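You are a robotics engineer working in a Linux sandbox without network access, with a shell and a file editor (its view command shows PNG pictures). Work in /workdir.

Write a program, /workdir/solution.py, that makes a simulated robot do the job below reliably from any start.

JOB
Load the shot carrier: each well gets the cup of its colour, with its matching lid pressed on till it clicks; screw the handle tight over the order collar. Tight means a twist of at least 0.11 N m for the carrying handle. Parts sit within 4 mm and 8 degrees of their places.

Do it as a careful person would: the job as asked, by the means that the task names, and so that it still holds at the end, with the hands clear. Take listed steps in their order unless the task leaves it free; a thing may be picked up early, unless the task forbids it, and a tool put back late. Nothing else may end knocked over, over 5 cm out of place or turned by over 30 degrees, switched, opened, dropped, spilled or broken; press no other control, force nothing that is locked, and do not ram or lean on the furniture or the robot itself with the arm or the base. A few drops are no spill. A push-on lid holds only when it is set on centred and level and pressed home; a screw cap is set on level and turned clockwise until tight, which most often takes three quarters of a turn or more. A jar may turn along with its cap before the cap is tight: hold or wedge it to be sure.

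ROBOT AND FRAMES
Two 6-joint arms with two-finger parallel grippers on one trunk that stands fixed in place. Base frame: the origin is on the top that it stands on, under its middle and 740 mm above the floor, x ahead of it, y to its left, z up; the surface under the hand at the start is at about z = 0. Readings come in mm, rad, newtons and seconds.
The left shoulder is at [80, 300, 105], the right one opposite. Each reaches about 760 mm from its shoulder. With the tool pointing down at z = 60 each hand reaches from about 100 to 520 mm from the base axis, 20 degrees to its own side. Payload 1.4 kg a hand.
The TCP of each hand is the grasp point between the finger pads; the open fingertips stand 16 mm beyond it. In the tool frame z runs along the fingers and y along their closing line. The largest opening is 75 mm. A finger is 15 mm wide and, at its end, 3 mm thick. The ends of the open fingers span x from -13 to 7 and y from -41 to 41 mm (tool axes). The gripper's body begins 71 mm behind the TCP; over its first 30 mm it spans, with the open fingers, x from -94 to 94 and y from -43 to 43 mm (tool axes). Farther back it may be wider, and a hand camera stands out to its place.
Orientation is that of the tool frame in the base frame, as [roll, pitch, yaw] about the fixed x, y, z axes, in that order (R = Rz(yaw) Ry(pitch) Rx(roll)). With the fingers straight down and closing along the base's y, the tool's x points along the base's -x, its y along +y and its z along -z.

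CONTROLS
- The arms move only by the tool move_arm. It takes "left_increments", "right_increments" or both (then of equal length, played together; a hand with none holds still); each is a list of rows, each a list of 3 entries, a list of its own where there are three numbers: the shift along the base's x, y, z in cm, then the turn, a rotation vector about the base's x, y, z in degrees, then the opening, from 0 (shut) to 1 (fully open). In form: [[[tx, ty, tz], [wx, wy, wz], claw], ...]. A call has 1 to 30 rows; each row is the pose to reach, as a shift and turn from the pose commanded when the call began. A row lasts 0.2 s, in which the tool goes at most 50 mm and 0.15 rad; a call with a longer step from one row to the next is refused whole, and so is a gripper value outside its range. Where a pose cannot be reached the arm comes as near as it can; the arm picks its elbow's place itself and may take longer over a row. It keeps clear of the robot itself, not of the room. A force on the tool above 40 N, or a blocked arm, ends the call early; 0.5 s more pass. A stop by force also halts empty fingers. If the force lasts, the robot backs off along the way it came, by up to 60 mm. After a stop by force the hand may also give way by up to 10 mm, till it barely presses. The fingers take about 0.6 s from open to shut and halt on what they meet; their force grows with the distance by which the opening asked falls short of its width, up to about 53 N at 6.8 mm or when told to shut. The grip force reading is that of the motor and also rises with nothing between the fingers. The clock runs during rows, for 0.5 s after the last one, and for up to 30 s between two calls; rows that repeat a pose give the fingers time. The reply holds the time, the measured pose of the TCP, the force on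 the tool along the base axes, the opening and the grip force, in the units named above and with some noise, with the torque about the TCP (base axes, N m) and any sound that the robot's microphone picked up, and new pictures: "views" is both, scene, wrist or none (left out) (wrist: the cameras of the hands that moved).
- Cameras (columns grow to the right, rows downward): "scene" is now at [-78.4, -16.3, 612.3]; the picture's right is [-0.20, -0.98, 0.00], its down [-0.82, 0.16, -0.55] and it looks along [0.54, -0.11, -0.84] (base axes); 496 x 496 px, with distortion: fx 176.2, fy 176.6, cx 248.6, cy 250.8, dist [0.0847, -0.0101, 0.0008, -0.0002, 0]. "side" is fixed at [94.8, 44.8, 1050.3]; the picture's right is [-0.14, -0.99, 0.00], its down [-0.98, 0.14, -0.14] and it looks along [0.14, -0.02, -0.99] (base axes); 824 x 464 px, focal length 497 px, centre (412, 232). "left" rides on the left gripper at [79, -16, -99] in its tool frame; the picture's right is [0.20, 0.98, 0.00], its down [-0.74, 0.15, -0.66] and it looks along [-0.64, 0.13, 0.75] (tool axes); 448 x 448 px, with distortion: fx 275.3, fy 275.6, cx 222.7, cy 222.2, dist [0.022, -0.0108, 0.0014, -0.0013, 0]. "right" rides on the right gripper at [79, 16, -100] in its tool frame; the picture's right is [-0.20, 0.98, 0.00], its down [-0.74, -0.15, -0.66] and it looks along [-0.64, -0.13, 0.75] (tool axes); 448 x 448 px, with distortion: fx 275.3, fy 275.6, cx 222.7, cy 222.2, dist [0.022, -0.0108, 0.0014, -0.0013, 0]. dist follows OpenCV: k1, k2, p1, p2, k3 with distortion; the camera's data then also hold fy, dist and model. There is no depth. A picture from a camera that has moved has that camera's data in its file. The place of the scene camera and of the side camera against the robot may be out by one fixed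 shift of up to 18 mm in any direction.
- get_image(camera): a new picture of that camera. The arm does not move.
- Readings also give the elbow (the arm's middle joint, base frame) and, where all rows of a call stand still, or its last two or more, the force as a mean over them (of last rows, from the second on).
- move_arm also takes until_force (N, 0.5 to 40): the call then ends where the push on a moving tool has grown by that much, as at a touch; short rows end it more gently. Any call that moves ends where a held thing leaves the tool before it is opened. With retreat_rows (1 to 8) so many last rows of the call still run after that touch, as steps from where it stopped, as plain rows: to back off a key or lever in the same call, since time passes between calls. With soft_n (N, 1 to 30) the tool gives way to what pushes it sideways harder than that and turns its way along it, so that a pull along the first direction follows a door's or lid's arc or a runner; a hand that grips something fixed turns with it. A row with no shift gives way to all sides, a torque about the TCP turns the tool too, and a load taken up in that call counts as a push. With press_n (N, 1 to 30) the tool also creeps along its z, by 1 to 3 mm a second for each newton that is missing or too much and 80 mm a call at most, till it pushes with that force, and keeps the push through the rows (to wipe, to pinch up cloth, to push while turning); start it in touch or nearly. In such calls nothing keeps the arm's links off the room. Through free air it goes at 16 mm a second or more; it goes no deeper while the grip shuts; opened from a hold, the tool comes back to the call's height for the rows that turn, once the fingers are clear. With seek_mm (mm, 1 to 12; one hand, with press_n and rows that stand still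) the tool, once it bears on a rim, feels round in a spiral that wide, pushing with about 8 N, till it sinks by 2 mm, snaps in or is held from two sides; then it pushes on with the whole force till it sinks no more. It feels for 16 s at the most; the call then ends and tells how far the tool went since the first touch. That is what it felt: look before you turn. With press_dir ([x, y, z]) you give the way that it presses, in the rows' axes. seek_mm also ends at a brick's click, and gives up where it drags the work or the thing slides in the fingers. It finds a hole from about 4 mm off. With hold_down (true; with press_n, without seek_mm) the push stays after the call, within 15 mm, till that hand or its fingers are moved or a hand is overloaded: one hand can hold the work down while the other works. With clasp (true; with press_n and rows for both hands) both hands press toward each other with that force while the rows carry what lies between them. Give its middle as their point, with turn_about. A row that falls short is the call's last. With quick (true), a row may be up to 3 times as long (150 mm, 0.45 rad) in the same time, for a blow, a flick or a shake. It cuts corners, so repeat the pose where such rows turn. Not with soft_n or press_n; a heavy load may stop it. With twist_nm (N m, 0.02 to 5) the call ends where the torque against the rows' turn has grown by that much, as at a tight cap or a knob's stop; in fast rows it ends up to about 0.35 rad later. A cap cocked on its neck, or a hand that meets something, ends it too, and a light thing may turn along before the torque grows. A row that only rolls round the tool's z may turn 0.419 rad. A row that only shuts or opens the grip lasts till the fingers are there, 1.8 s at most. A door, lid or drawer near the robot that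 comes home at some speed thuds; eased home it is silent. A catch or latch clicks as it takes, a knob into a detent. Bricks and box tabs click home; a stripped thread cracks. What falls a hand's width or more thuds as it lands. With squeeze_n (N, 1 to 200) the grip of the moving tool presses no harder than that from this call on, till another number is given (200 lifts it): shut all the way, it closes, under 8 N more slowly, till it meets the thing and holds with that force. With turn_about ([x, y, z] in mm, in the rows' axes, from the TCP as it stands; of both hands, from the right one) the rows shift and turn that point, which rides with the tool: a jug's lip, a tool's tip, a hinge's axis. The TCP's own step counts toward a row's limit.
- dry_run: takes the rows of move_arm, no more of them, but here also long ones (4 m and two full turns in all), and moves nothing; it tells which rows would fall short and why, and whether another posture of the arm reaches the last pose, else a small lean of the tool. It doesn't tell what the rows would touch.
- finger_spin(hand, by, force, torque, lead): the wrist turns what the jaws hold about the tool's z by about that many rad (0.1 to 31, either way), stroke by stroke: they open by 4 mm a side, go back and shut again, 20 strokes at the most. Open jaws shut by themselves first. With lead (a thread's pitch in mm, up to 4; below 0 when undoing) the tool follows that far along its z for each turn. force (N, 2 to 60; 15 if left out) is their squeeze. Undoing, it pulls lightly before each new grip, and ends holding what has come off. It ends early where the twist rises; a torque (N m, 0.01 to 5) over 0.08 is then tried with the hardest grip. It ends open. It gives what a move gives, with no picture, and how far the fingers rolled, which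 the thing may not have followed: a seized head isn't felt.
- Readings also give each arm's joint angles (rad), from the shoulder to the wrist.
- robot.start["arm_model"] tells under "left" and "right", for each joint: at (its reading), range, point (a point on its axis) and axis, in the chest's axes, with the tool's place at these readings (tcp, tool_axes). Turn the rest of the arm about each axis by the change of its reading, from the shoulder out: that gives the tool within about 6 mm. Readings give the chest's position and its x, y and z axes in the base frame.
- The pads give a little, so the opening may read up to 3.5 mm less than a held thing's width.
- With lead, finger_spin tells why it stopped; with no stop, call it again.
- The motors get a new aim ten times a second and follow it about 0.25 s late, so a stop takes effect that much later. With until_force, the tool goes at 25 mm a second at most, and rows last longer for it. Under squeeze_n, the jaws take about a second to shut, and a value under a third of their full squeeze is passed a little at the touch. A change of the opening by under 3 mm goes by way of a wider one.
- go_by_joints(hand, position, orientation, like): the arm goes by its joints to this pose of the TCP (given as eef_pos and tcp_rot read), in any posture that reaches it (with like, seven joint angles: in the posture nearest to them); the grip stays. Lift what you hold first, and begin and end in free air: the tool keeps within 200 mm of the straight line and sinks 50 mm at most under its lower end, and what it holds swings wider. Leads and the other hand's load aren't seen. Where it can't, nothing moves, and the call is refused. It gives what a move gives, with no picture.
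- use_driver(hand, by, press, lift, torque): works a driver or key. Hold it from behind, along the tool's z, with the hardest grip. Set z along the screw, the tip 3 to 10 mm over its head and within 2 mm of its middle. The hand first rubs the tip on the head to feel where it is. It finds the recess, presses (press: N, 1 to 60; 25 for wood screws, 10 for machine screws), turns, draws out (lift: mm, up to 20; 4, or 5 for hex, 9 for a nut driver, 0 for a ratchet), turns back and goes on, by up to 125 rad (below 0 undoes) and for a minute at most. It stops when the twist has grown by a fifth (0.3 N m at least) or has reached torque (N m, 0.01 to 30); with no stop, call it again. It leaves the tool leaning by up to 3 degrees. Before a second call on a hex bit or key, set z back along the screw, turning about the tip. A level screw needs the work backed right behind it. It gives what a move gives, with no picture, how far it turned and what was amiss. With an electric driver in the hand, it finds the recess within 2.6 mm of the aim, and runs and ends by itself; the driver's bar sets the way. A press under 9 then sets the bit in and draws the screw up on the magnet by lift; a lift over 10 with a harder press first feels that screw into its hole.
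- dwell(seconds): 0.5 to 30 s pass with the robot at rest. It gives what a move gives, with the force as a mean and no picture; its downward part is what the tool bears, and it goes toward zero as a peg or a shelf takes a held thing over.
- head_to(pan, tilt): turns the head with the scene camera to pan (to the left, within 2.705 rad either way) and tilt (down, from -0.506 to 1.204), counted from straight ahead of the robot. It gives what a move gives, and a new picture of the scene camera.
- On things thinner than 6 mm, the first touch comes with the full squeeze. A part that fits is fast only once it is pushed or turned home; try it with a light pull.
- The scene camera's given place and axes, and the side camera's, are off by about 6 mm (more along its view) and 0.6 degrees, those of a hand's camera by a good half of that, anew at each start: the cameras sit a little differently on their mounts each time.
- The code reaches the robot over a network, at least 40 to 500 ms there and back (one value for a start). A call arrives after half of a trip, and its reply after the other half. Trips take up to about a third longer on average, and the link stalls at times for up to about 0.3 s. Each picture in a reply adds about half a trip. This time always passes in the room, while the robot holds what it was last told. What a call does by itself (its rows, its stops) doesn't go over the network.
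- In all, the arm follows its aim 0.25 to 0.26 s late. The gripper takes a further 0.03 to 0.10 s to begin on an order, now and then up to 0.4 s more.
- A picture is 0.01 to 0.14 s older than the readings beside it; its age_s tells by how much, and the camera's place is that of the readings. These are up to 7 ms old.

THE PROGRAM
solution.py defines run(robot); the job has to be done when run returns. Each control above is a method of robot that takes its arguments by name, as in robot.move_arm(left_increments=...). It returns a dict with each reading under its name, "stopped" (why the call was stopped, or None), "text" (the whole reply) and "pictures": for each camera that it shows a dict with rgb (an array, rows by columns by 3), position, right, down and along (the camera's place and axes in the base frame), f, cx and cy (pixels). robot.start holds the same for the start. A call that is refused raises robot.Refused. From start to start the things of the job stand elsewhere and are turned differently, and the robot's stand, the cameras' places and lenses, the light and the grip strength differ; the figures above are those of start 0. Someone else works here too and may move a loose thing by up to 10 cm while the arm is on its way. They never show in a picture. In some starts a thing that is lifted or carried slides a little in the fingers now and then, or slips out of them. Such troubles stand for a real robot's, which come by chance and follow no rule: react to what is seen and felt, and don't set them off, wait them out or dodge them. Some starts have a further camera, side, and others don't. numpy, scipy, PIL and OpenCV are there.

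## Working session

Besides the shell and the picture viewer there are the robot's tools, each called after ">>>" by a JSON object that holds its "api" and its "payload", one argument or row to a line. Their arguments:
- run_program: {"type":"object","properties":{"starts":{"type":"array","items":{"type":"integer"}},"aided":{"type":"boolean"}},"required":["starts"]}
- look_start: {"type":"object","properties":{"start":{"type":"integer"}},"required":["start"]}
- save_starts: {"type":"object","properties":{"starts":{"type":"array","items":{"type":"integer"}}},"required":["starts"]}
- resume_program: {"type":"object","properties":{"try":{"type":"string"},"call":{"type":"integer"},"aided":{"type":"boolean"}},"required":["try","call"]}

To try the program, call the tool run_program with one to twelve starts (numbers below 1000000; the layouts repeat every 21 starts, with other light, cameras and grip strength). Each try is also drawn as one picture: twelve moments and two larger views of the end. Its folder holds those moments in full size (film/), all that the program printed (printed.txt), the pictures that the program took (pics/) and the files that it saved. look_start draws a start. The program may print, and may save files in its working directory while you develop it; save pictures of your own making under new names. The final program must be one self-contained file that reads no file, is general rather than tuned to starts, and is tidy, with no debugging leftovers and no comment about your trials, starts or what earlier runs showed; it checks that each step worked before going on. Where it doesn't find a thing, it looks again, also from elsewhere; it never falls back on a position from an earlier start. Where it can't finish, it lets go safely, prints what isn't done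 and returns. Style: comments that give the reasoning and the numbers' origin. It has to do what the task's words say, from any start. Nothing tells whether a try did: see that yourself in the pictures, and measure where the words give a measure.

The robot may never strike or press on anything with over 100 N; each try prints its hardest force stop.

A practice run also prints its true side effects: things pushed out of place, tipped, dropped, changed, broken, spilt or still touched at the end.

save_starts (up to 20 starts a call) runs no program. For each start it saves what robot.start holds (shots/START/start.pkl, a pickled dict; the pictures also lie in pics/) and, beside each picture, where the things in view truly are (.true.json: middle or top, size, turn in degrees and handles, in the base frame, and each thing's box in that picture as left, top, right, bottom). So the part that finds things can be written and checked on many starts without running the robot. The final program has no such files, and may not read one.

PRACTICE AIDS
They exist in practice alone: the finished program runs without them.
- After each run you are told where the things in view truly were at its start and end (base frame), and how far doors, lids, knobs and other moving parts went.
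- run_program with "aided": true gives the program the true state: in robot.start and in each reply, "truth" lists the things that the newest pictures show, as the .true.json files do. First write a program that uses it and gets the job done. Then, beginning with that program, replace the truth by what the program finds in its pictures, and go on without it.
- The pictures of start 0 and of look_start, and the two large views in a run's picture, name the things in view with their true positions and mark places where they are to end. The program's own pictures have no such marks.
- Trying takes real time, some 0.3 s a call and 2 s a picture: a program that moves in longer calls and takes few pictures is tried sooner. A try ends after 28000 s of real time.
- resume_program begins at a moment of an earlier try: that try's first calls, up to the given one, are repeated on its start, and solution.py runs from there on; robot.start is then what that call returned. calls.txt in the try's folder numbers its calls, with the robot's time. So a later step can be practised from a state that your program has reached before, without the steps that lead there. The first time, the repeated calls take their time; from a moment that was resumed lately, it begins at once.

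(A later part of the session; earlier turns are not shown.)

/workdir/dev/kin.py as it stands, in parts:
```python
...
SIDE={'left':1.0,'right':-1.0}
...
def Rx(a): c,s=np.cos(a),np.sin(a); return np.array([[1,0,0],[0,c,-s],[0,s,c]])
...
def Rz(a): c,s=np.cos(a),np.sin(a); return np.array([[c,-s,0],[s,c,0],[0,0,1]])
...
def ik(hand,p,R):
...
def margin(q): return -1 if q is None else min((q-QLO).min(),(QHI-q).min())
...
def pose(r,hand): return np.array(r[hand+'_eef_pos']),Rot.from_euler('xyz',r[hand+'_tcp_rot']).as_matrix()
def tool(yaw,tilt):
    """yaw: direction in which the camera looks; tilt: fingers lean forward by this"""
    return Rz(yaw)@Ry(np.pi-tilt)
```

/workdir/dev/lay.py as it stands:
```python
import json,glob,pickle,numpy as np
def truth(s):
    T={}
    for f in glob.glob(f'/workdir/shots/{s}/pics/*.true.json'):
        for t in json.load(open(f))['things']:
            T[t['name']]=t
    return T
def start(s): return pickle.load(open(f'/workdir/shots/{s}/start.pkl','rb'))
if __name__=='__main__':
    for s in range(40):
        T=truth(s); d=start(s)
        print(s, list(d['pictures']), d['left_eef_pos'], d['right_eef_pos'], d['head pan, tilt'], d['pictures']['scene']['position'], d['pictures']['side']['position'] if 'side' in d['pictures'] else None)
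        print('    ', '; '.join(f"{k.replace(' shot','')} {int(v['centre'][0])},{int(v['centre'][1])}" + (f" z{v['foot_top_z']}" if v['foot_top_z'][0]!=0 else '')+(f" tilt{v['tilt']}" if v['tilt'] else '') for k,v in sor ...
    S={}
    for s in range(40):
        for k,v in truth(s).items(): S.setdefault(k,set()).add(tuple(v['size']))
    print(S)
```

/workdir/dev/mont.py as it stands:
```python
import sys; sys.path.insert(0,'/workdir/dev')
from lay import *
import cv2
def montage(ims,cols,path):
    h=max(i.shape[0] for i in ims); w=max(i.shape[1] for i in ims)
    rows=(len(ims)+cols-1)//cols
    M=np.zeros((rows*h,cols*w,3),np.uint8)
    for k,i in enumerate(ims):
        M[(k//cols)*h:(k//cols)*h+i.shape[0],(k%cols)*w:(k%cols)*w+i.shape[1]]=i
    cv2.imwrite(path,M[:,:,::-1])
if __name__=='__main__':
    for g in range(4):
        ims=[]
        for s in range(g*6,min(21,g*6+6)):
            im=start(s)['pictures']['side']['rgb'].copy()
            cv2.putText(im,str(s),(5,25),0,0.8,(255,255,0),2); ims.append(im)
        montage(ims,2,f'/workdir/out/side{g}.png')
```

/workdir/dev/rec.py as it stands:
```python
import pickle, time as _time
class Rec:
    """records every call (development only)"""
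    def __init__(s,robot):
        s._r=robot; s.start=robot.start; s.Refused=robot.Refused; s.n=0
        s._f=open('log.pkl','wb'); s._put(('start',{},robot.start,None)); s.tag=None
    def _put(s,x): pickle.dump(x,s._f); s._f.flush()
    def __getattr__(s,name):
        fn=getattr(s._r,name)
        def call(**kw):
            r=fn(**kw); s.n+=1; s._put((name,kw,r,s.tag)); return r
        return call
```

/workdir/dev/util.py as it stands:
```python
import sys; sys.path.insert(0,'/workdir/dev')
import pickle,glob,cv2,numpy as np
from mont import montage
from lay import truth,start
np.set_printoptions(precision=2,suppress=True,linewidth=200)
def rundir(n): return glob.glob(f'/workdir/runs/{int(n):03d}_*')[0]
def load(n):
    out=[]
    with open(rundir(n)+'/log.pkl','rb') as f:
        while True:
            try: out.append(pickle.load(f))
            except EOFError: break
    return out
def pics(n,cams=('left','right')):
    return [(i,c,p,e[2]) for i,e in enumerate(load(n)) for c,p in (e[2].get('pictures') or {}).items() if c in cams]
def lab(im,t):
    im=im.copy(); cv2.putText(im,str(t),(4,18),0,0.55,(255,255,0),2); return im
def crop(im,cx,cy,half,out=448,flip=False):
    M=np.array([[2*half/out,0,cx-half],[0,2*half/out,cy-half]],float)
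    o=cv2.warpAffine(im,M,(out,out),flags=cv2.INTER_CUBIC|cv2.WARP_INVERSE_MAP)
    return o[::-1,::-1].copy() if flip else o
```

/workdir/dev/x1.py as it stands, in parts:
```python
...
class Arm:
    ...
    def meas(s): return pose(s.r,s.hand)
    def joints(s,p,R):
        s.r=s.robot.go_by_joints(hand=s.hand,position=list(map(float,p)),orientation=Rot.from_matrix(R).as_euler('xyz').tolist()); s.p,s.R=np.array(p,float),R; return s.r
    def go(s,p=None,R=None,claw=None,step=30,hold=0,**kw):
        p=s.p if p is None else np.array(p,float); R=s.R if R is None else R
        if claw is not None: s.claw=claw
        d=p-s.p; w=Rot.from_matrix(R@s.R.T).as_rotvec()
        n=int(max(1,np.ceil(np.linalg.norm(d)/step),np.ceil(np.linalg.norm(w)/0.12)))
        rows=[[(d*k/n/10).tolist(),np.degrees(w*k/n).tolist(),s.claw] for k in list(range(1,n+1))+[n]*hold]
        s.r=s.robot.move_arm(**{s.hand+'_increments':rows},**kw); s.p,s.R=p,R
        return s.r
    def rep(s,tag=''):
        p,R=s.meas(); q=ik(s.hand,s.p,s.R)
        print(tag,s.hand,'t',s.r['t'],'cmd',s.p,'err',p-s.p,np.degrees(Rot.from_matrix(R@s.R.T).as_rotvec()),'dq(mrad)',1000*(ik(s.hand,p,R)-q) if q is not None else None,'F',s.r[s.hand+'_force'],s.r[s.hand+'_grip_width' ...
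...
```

View /workdir/out/a.png

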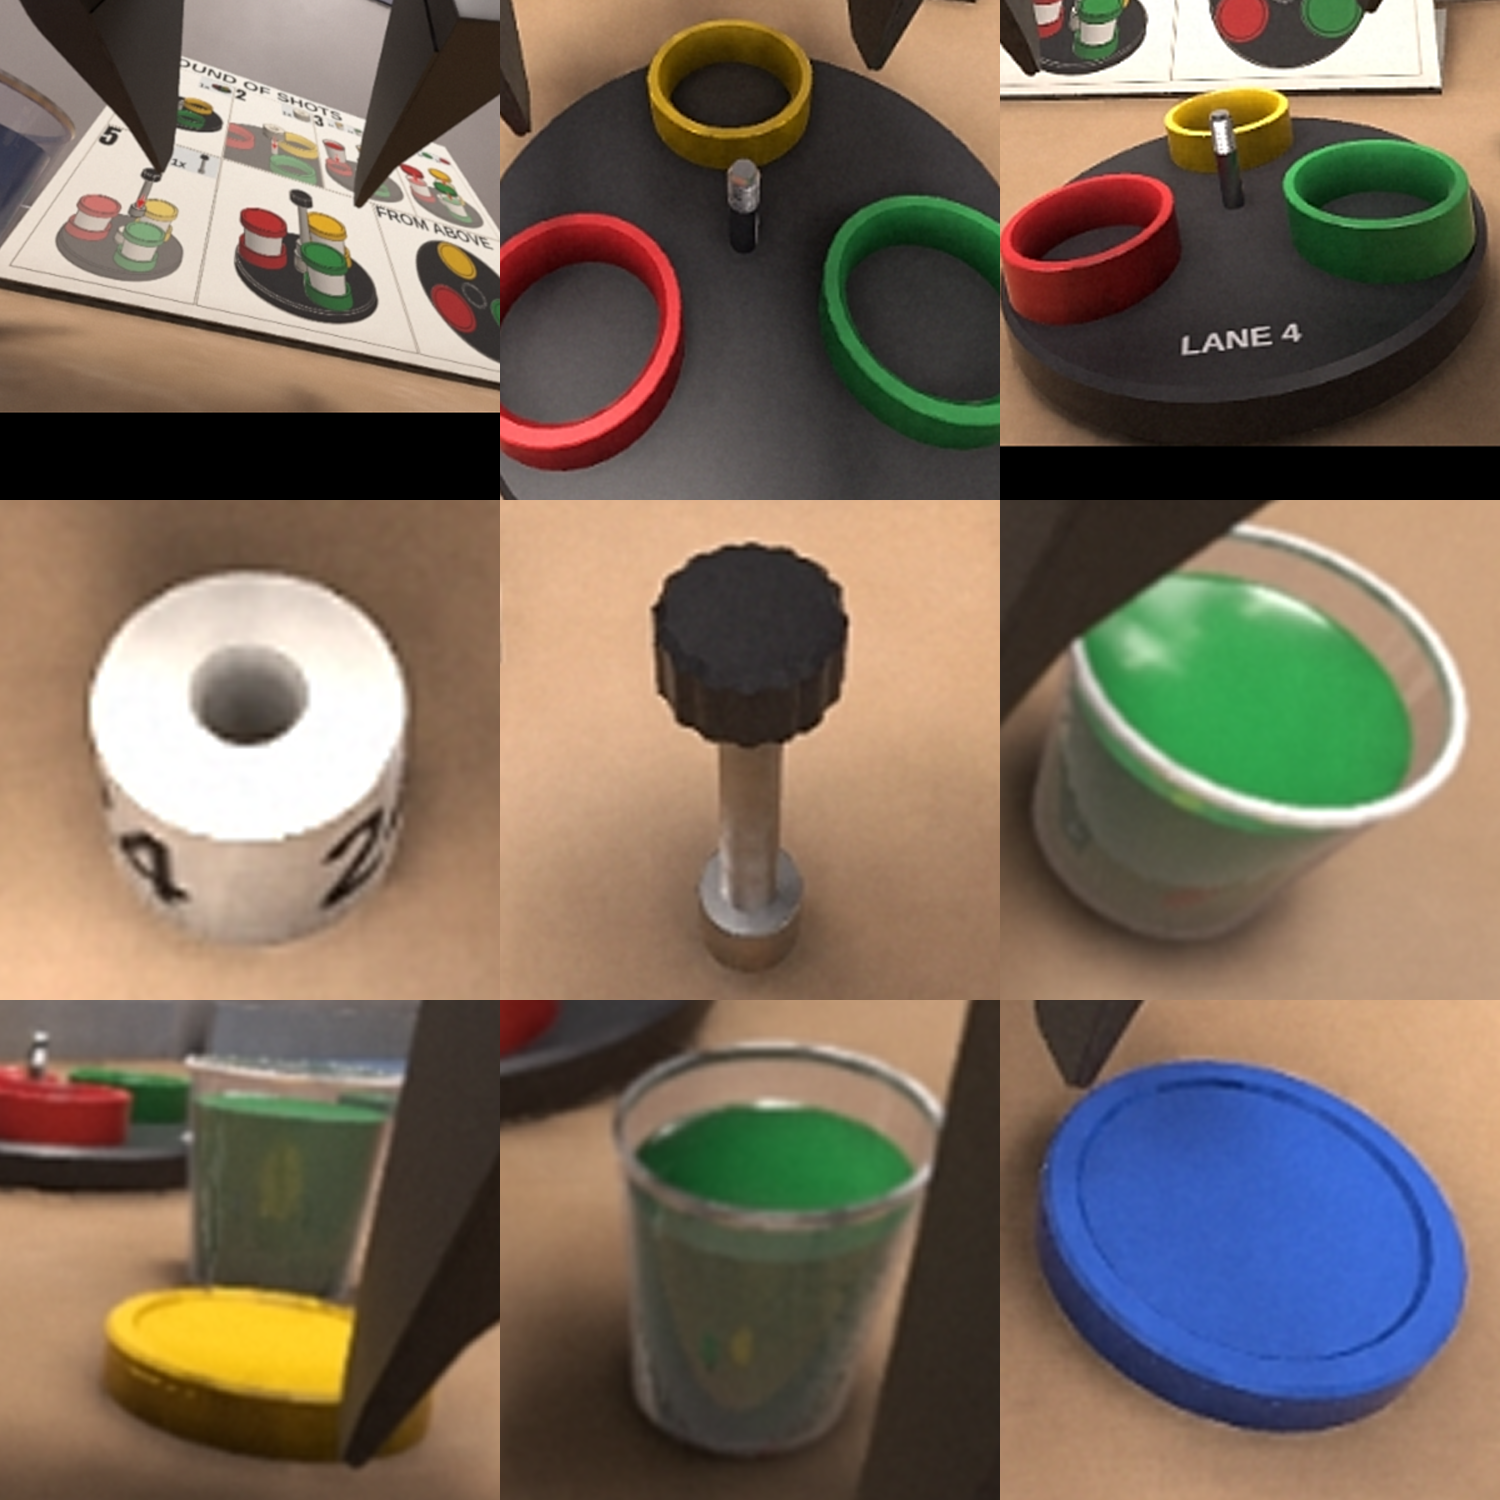

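```bash
cd /workdir/dev; cat > vis0.py <<'E'
import numpy as np, cv2
from scipy.spatial.transform import Rotation as Rot
def rot(v): return Rot.from_rotvec(v).as_matrix()
def rotvec(R): return Rot.from_matrix(R).as_rotvec()
def unit(v): return v/np.linalg.norm(v,axis=-1,keepdims=True)
class View:
    def __init__(s,pic):
        s.rgb=np.asarray(pic['rgb'],np.float32); s.c=np.array(pic['position'],float)
        s.R=Rot.from_matrix(np.column_stack([pic['right'],pic['down'],pic['along']])).as_matrix()
        s.f=np.array([pic['f'],pic.get('fy',pic['f'])],float); s.mid=np.array([pic['cx'],pic['cy']],float)+OFF
        s.dist=np.array(pic.get('dist',np.zeros(5)),float)
    def px(s,Xc):
        z=np.maximum(Xc[...,2],1.0); x=np.clip(Xc[...,0]/z,-1.7,1.7); y=np.clip(Xc[...,1]/z,-1.7,1.7)
        k1,k2,p1,p2,k3=s.dist; r=x*x+y*y; g=1+r*(k1+r*(k2+r*k3))
        return np.stack([x*g+2*p1*x*y+p2*(r+2*x*x),y*g+p1*(r+2*y*y)+2*p2*x*y],-1)*s.f+s.mid
    def project(s,X): return s.px((np.asarray(X,float)-s.c)@s.R)
    def dirs(s,px):
        u=(np.asarray(px,float)-s.mid)/s.f; x,y=u[...,0].copy(),u[...,1].copy(); k1,k2,p1,p2,k3=s.dist
        for _ in range(6):
            r=x*x+y*y; g=1+r*(k1+r*(k2+r*k3))
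            x,y=(u[...,0]-2*p1*x*y-p2*(r+2*x*x))/g,(u[...,1]-p1*(r+2*y*y)-2*p2*x*y)/g
        return unit(np.stack([x,y,np.ones_like(x)],-1))
    def on_plane(s,px,z):
        d=s.dirs(px)@s.R.T; return s.c+d*((z-s.c[2])/d[...,2])[...,None]
OFF=-0.5
def sample(img,px):
    px=np.asarray(px,np.float32); return cv2.remap(img,px[...,0],px[...,1],cv2.INTER_LINEAR,borderMode=cv2.BORDER_REPLICATE)
# solid: (x,y,z0,z1,r,rin,mat)
def cast(solids,o,d):
    best=np.full(len(d),np.inf); lab=np.full(len(d),-1)
    a=np.maximum(d[:,0]**2+d[:,1]**2,1e-12); dz=np.where(np.abs(d[:,2])<1e-9,1e-9,d[:,2])
    for k,(x,y,z0,z1,r,rin,m) in enumerate(solids):
        ox,oy=o[0]-x,o[1]-y; b=-(ox*d[:,0]+oy*d[:,1])/a; c=(ox*ox+oy*oy)/a-b*b
        ta,tb=(z0-o[2])/dz,(z1-o[2])/dz
        h=r*r/a-c; w=np.sqrt(np.maximum(h,0))
        t0=np.maximum(np.minimum(ta,tb),b-w); t1=np.minimum(np.maximum(ta,tb),b+w)
        if rin:
            w=np.sqrt(np.maximum(rin*rin/a-c,0)); t0=np.where((t0>b-w)&(t0<b+w),b+w,t0)
        hit=(h>0)&(t0<t1)&(t0>0)&(t0<best); best[hit]=t0[hit]; lab[hit]=k
    return lab
def outline(solids,o,n=72):
    P,T,I=[],[],[]
    for k,(x,y,z0,z1,r,rin,m) in enumerate(solids):
        a=np.linspace(0,2*np.pi,n,endpoint=False)
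        for j,(rr,z) in enumerate([(r,z0),(r,z1)]+([(rin,z0),(rin,z1)] if rin else [])):
            P.append(np.c_[x+rr*np.cos(a),y+rr*np.sin(a),0*a+z]); T.append(np.c_[-np.sin(a),np.cos(a),0*a]); I+= [(k,j,t) for t in a]
        dx,dy=o[0]-x,o[1]-y; D=np.hypot(dx,dy)
        if D>r:
            for sg in(-1,1):
                t=np.arctan2(dy,dx)+sg*np.arccos(r/D); z=np.linspace(z0,z1,7)[1:-1]
                P.append(np.c_[0*z+x+r*np.cos(t),0*z+y+r*np.sin(t),z]); T.append(np.c_[0*z,0*z,0*z+1]); I+=[(k,4+i,t) for i in range(5)]
    return np.vstack(P),np.vstack(T),np.array(I)
def points_of(solids,I):
    S=np.array([s[:6] for s in solids],float)[I[:,0].astype(int)]; j=I[:,1]; t=I[:,2]
    r=np.where((j==2)|(j==3),S[:,5],S[:,4]); fz=np.where(j<4,j%2,(j-3)/6)
    return np.c_[S[:,0]+r*np.cos(t),S[:,1]+r*np.sin(t),S[:,2]+fz*(S[:,3]-S[:,2])]
def feature(c,m):
    r,g,b=c[...,0],c[...,1],c[...,2]; s=r+g+b+30
    if m=='red': return np.clip((r-1.6*g)/s*4,0,1)
    if m=='green': return np.clip((g-np.maximum(r,b))/s*7,0,1)
    if m=='blue': return np.clip((b-np.maximum(r,g))/s*6,0,1)
    if m=='yellow': return np.clip((np.minimum(r,g)-b)/s*5-0.4,0,1)
    if m=='dark': return np.clip(1.3-np.maximum(r,g)/130,0,1)
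    if m=='white': return np.clip((b/(r+10)-0.6)*3.3,0,1)
    return 0*r
def edges(v,solids,p,R,reach,mask=None):
    """p,R: model pose in the camera frame"""
    o=-R.T@p; P,T,I=outline(solids,o)
    u=v.px(P@R.T+p); t=v.px((P+0.2*T)@R.T+p)-u; n=unit(np.c_[-t[:,1],t[:,0]]+1e-12)
    mats=np.array([s[6] for s in solids]+['-'])
    L=[mats[cast(solids,o,v.dirs(u+k*n)@R)] for k in(-2.2,-0.4,0.4,2.2)]
    own=mats[I[:,0].astype(int)]
    ok=(L[0]==L[1])&(L[2]==L[3])&(L[1]!=L[2])&((L[1]==own)|(L[2]==own))&(u>3).all(1)&(u<np.array(v.rgb.shape[1::-1])-4).all(1)
    flip=L[2]==own; n[flip]*=-1; other=np.where(flip,L[1],L[2])
    ok&=(own!='steel')&(other!='steel')&~((own=='dark')&(other!='-'))
    if mask is not None: ok&=sample(mask,u[None])[0]<0.01
    u,n,I,own=u[ok],n[ok],I[ok],own[ok]
    if not len(u): return I,u,n
    ss=np.arange(-reach-2,reach+2.01,0.5); prof=sample(v.rgb,u[:,None]+ss[None,:,None]*n[:,None])
    F=np.zeros(prof.shape[:2])
    for m in set(own): F[own==m]=feature(prof[own==m],m)
    st=(F[:,:-8]+F[:,1:-7]+F[:,2:-6]+F[:,3:-5]-F[:,5:-3]-F[:,6:-2]-F[:,7:-1]-F[:,8:])/4; s4=ss[4:-4]
    k=(st*(1-0.4*(s4/reach)**2)).argmax(1); good=st[np.arange(len(k)),k]>0.15
    e=u+s4[k][:,None]*n
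    for _ in range(2):
        s2=np.arange(-2.5,2.51,0.5); pr=sample(v.rgb,e[:,None]+s2[None,:,None]*n[:,None])
        ci,co=pr[:,:2].mean(1),pr[:,-2:].mean(1); dc=ci-co
        a=((pr[:,2:-2]-co[:,None])*dc[:,None]).sum(2)/((dc*dc).sum(1)[:,None]+1e-6)
        e=e+np.clip((a.sum(1)-3.5)*0.5,-1,1)[:,None]*n
    good&=np.linalg.norm(dc,axis=1)>15
    return I[good],e[good],n[good]
def hand_mask(cam):
    m=np.zeros((448,448),np.float32)
    poly=np.array([[0,270],[100,190],[142,158],[153,166],[120,358],[215,360],[230,333],[277,335],[280,220],[297,185],[310,188],[400,295],[447,370],[447,447],[0,447]])
    if cam=='right': poly=np.c_[447-poly[:,0],poly[:,1]+5]
    cv2.fillPoly(m,[poly],1.0); return cv2.dilate(m,np.ones((7,7)))
def draw(v,sets,scale=3,box=None):
    im=cv2.resize(v.rgb.astype(np.uint8),None,fx=scale,fy=scale,interpolation=cv2.INTER_CUBIC)
    for pts,col in sets:
        for x,y in (np.asarray(pts).reshape(-1,2)+0.5)*scale-0.5: cv2.circle(im,(int(round(x)),int(round(y))),1,col,-1)
    if box: im=im[box[1]*scale:box[3]*scale,box[0]*scale:box[2]*scale]
    return im
E
cat > t2.py <<'E'
from util import *
from vis0 import *
from kin import *
P={i:p for i,c,p,r in pics(4)[2:]}
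v=View(P[17]); 
for z in (25,30,35): print(z,v.on_plane(np.array([[140,95],[271,87],[213,172],[98,95],[182,95]]),z)-[400,-102,0])
print(v.on_plane(np.array([[211,140]]),49))
for s in range(21):
    d=start(s); T=truth(s); c=T['shot carrier']; v=View(d['pictures']['side'])
    a=np.radians(np.arange(360)); out=[]
    for m in ('red','green','yellow'):
        F=feature(v.rgb,m).astype(np.float32); b=np.linspace(0,6.28,24)
        X=np.stack([c['centre'][0]+48*np.cos(a)[:,None]+24*np.cos(b),c['centre'][1]+48*np.sin(a)[:,None]+24*np.sin(b),30+0*a[:,None]+0*b],-1)
        out.append((sample(cv2.GaussianBlur(F,(0,0),5),v.project(X)).mean(1).argmax()-c['yaw'])%360)
    print(s,c['yaw'],out,T['leaflet']['yaw'])
E
python3 t2.py
```

```text
25 [[ -8.22 -61.56  25.  ]
 [-39.06  20.76  25.  ]
 [ 47.8    6.71  25.  ]
 [ -0.24 -87.61  25.  ]
 [-16.34 -34.93  25.  ]]
30 [[-11.45 -61.32  30.  ]
 [-41.42  18.67  30.  ]
 [ 42.99   5.02  30.  ]
 [ -3.7  -86.64  30.  ]
 [-19.34 -35.44  30.  ]]
35 [[-14.68 -61.08  35.  ]
 [-43.78  16.58  35.  ]
 [ 38.17   3.32  35.  ]
 [ -7.16 -85.66  35.  ]
 [-22.35 -35.95  35.  ]]
[[ 395.59 -113.81   49.  ]]
0 -70.0 [np.float64(215.0), np.float64(316.0), np.float64(100.0)] -91.0
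1 -169.0 [np.float64(203.0), np.float64(333.0), np.float64(92.0)] -180.0
2 -76.0 [np.float64(214.0), np.float64(332.0), np.float64(83.0)] -89.0
3 -88.0 [np.float64(206.0), np.float64(332.0), np.float64(93.0)] -93.0
4 -6.0 [np.float64(198.0), np.float64(335.0), np.float64(94.0)] -88.0
5 -175.0 [np.float64(203.0), np.float64(334.0), np.float64(93.0)] -92.0
6 45.0 [np.float64(208.0), np.float64(337.0), np.float64(83.0)] -92.0
7 17.0 [np.float64(197.0), np.float64(348.0), np.float64(86.0)] -91.0
8 -49.0 [np.float64(212.0), np.float64(325.0), np.float64(95.0)] -138.0
9 -60.0 [np.float64(205.0), np.float64(334.0), np.float64(88.0)] -90.0
10 -81.0 [np.float64(206.0), np.float64(337.0), np.float64(88.0)] -90.0
11 89.0 [np.float64(134.0), np.float64(349.0), np.float64(183.0)] -43.0
12 178.0 [np.float64(221.0), np.float64(327.0), np.float64(83.0)] -90.0
13 162.0 [np.float64(209.0), np.float64(335.0), np.float64(86.0)] -88.0
14 5.0 [np.float64(214.0), np.float64(324.0), np.float64(90.0)] -90.0
15 7.0 [np.float64(204.0), np.float64(314.0), np.float64(108.0)] -91.0
16 95.0 [np.float64(224.0), np.float64(329.0), np.float64(79.0)] -91.0
17 139.0 [np.float64(215.0), np.float64(336.0), np.float64(80.0)] -90.0
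18 87.0 [np.float64(212.0), np.float64(326.0), np.float64(92.0)] -84.0
19 -121.0 [np.float64(201.0), np.float64(326.0), np.float64(103.0)] -89.0
20 162.0 [np.float64(198.0), np.float64(330.0), np.float64(100.0)] -90.0
```

```bash
cd /workdir/dev; cat > t3.py <<'E'
from util import *
from vis0 import *
import vis0
from kin import *
from scipy.optimize import least_squares
P={i:(c,p,r) for i,c,p,r in pics(4)[2:]}
def carrier(g):
    hd,ch,Rw,ro,ri,ht=g
    S=[(0,0,0,hd-ch,79,0,'dark'),(0,0,hd-ch,hd,79-ch,0,'dark'),(0,0,hd,49,4,0,'steel')]
    for m,a in (('yellow',90),('red',210),('green',330)):
        S.append((Rw*np.cos(np.radians(a)),Rw*np.sin(np.radians(a)),hd,ht,ro,ri,m))
    return S
def fit(v,S,p,R,mask,reaches=(20,12,8,5,3,2)):
    for reach in reaches:
        I,e,n=edges(v,S,p,R,reach,mask); X=points_of(S,I)
        f=lambda x:((v.px(X@(rot(x[3:]/50)@R).T+p+x[:3])-e)*n).sum(1)
        x=least_squares(lambda x:np.r_[f(x),x*0.03],np.zeros(6),loss='cauchy',f_scale=reach/5).x
        res=f(x); p,R=p+x[:3],rot(x[3:]/50)@R
    return p,R,I,e,n,res
g=np.array([15,2,50,27,23,33.])
ids=[17,18,19]; V={i:View(P[i][1]) for i in ids}; mask=hand_mask('right')
pose_={i:(V[i].R.T@([400,-107,0]-V[i].c),V[i].R.T@Rz(np.radians(-70))) for i in ids}
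for it in range(4):
    E={}
    for i in ids:
        p,R,I,e,n,res=fit(V[i],carrier(g),*pose_[i],mask,(20,12,8,5,4) if it==0 else (4,3)); pose_[i]=(p,R); E[i]=(I,e,n)
    def F(x):
        S=carrier(x[:6]); out=[]
        for k,i in enumerate(ids):
            y=x[6+6*k:12+6*k]; I,e,n=E[i]; p,R=pose_[i]
            out.append(((V[i].px(points_of(S,I)@(rot(y[3:]/50)@R).T+p+y[:3])-e)*n).sum(1))
        return np.concatenate(out)
    r=least_squares(F,np.r_[g,np.zeros(6*len(ids))],loss='cauchy',f_scale=0.5); g=r.x[:6]; print(g,np.median(np.abs(r.fun)),len(r.fun))
ims=[]
for i in ids:
    p,R=pose_[i]; v=V[i]; I,e,n=E[i]
    Rw=v.R@R; pw=v.c+v.R@p; Rt=Rz(np.radians(-70))
    tp,tR=pose(P[i][2],'right'); D=Rt@Rw.T
    print(i,pw,'rot err',np.degrees(rotvec(D)),'tcp err',D@(tp-pw)+[400,-102,0]-tp)
    ims.append(draw(v,[(v.px(points_of(carrier(g),I)@R.T+p),(0,255,255)),(e,(255,0,255))],3,(50,0,350,230)))
montage(ims[1:],2,'/workdir/out/a.png')
E
python3 t3.py
```

```text
[15.61  2.05 50.11 26.35 21.53 31.46] 0.2708549922660346 1327
[15.73  2.05 50.12 26.4  21.57 31.36] 0.2935429007852518 1347
[15.59  2.07 50.12 26.4  21.57 31.21] 0.29718232494010377 1347
[15.71  2.07 50.11 26.4  21.57 31.33] 0.29875660612277244 1347
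17 [ 399.25 -113.81   -3.71] rot err [ 2.27 -2.47 -0.41] tcp err [-4.9   6.87  2.24]
18 [ 401.26 -113.76    1.32] rot err [ 2.26 -2.57 -0.41] tcp err [-5.26  8.16 -0.83]
19 [ 402.55 -112.07  -12.56] rot err [ 2.33 -2.57  0.34] tcp err [-7.16  5.37  8.61]
```

View /workdir/out/a.png

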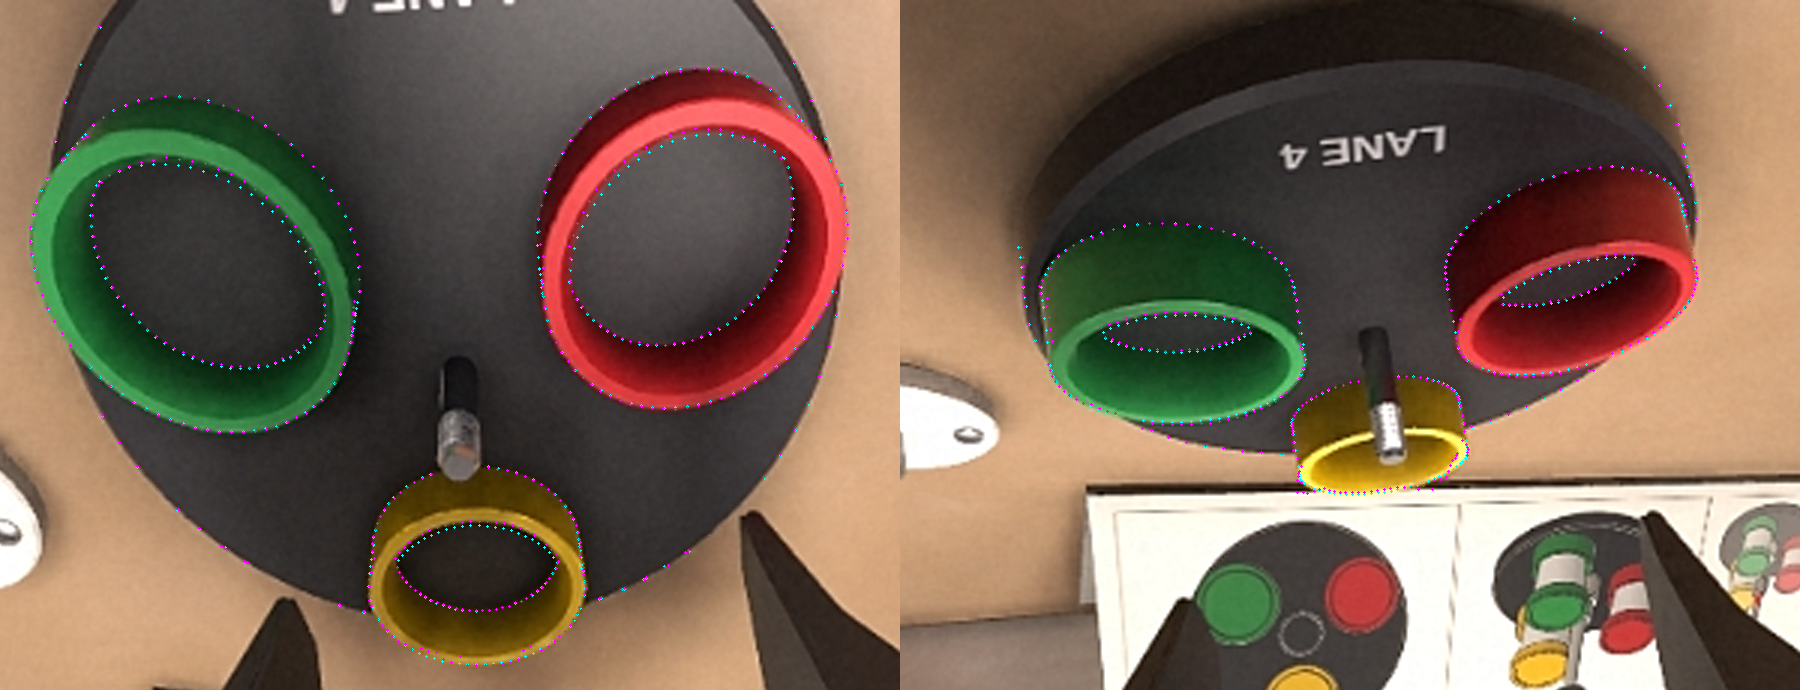

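```bash
cd /workdir; sed -n '1,/^def run/p' dev/x1.py | head -n -1 > dev/arm0.py; python3 - <<'E'
s=open('/workdir/dev/arm0.py').read()
s=s.replace("s.p,s.R=p,R\n        return s.r","s.p,s.R=p,R\n        if s.r['stopped']: s.p,s.R=s.meas()\n        return s.r")
open('/workdir/dev/arm0.py','w').write(s)
E
cat > dev/x2.py <<'E'
def run(robot):
    robot=Rec(robot); rng=np.random.default_rng(1)
    A={h:Arm(robot,h) for h in SIDE}
    c=[np.array(t['centre']) for t in robot.start['truth'] if t['name']=='shot carrier'][0]
    home=lambda h:([300,300*SIDE[h],190],tool(0,np.radians(15)))
    for h,a in A.items(): a.joints(*home(h))
    for h,a in A.items():
        for cl in (0.75,0.6,0.4,0.2,0,1):
            robot.tag='finger'; a.go(claw=cl,hold=1,views='wrist')
        n=0
        while n<32:
            yaw=np.arctan2(c[1]-300*SIDE[h],c[0]-60)+np.radians(rng.uniform(-100,100)*rng.uniform()**0.5)
            R=tool(yaw,np.radians(rng.uniform(-20,45)))@Rx(np.radians(rng.uniform(-25,25)))
            p=np.r_[c[:2]+rng.uniform(-170,170,2),rng.uniform(150,200)]
            cam=p+R@[79,-16*SIDE[h],-99]; d=R.T@(c-cam); 
            x=d@[0.2*SIDE[h],0.98,0]/(d@[-0.64,0.13*SIDE[h],0.75]); y=d@[-0.74,0.15*SIDE[h],-0.66]/(d@[-0.64,0.13*SIDE[h],0.75])
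            if abs(x)>0.35 or not -0.6<y<-0.2 or p[0]>420 or min(margin(ik(h,a.p+(p-a.p)*k,Rot.from_rotvec(k*Rot.from_matrix(R@a.R.T).as_rotvec()).as_matrix()@a.R)) for k in np.linspace(0.1,1,10))<0.03: continue
            robot.tag=(p,R); a.go(p,R,views='wrist'); a.rep(); n+=1
        robot.tag=None
        a.go(*home(h))
E
cat dev/kin.py dev/rec.py dev/arm0.py dev/x2.py > solution.py
```

```text
(no output)
```

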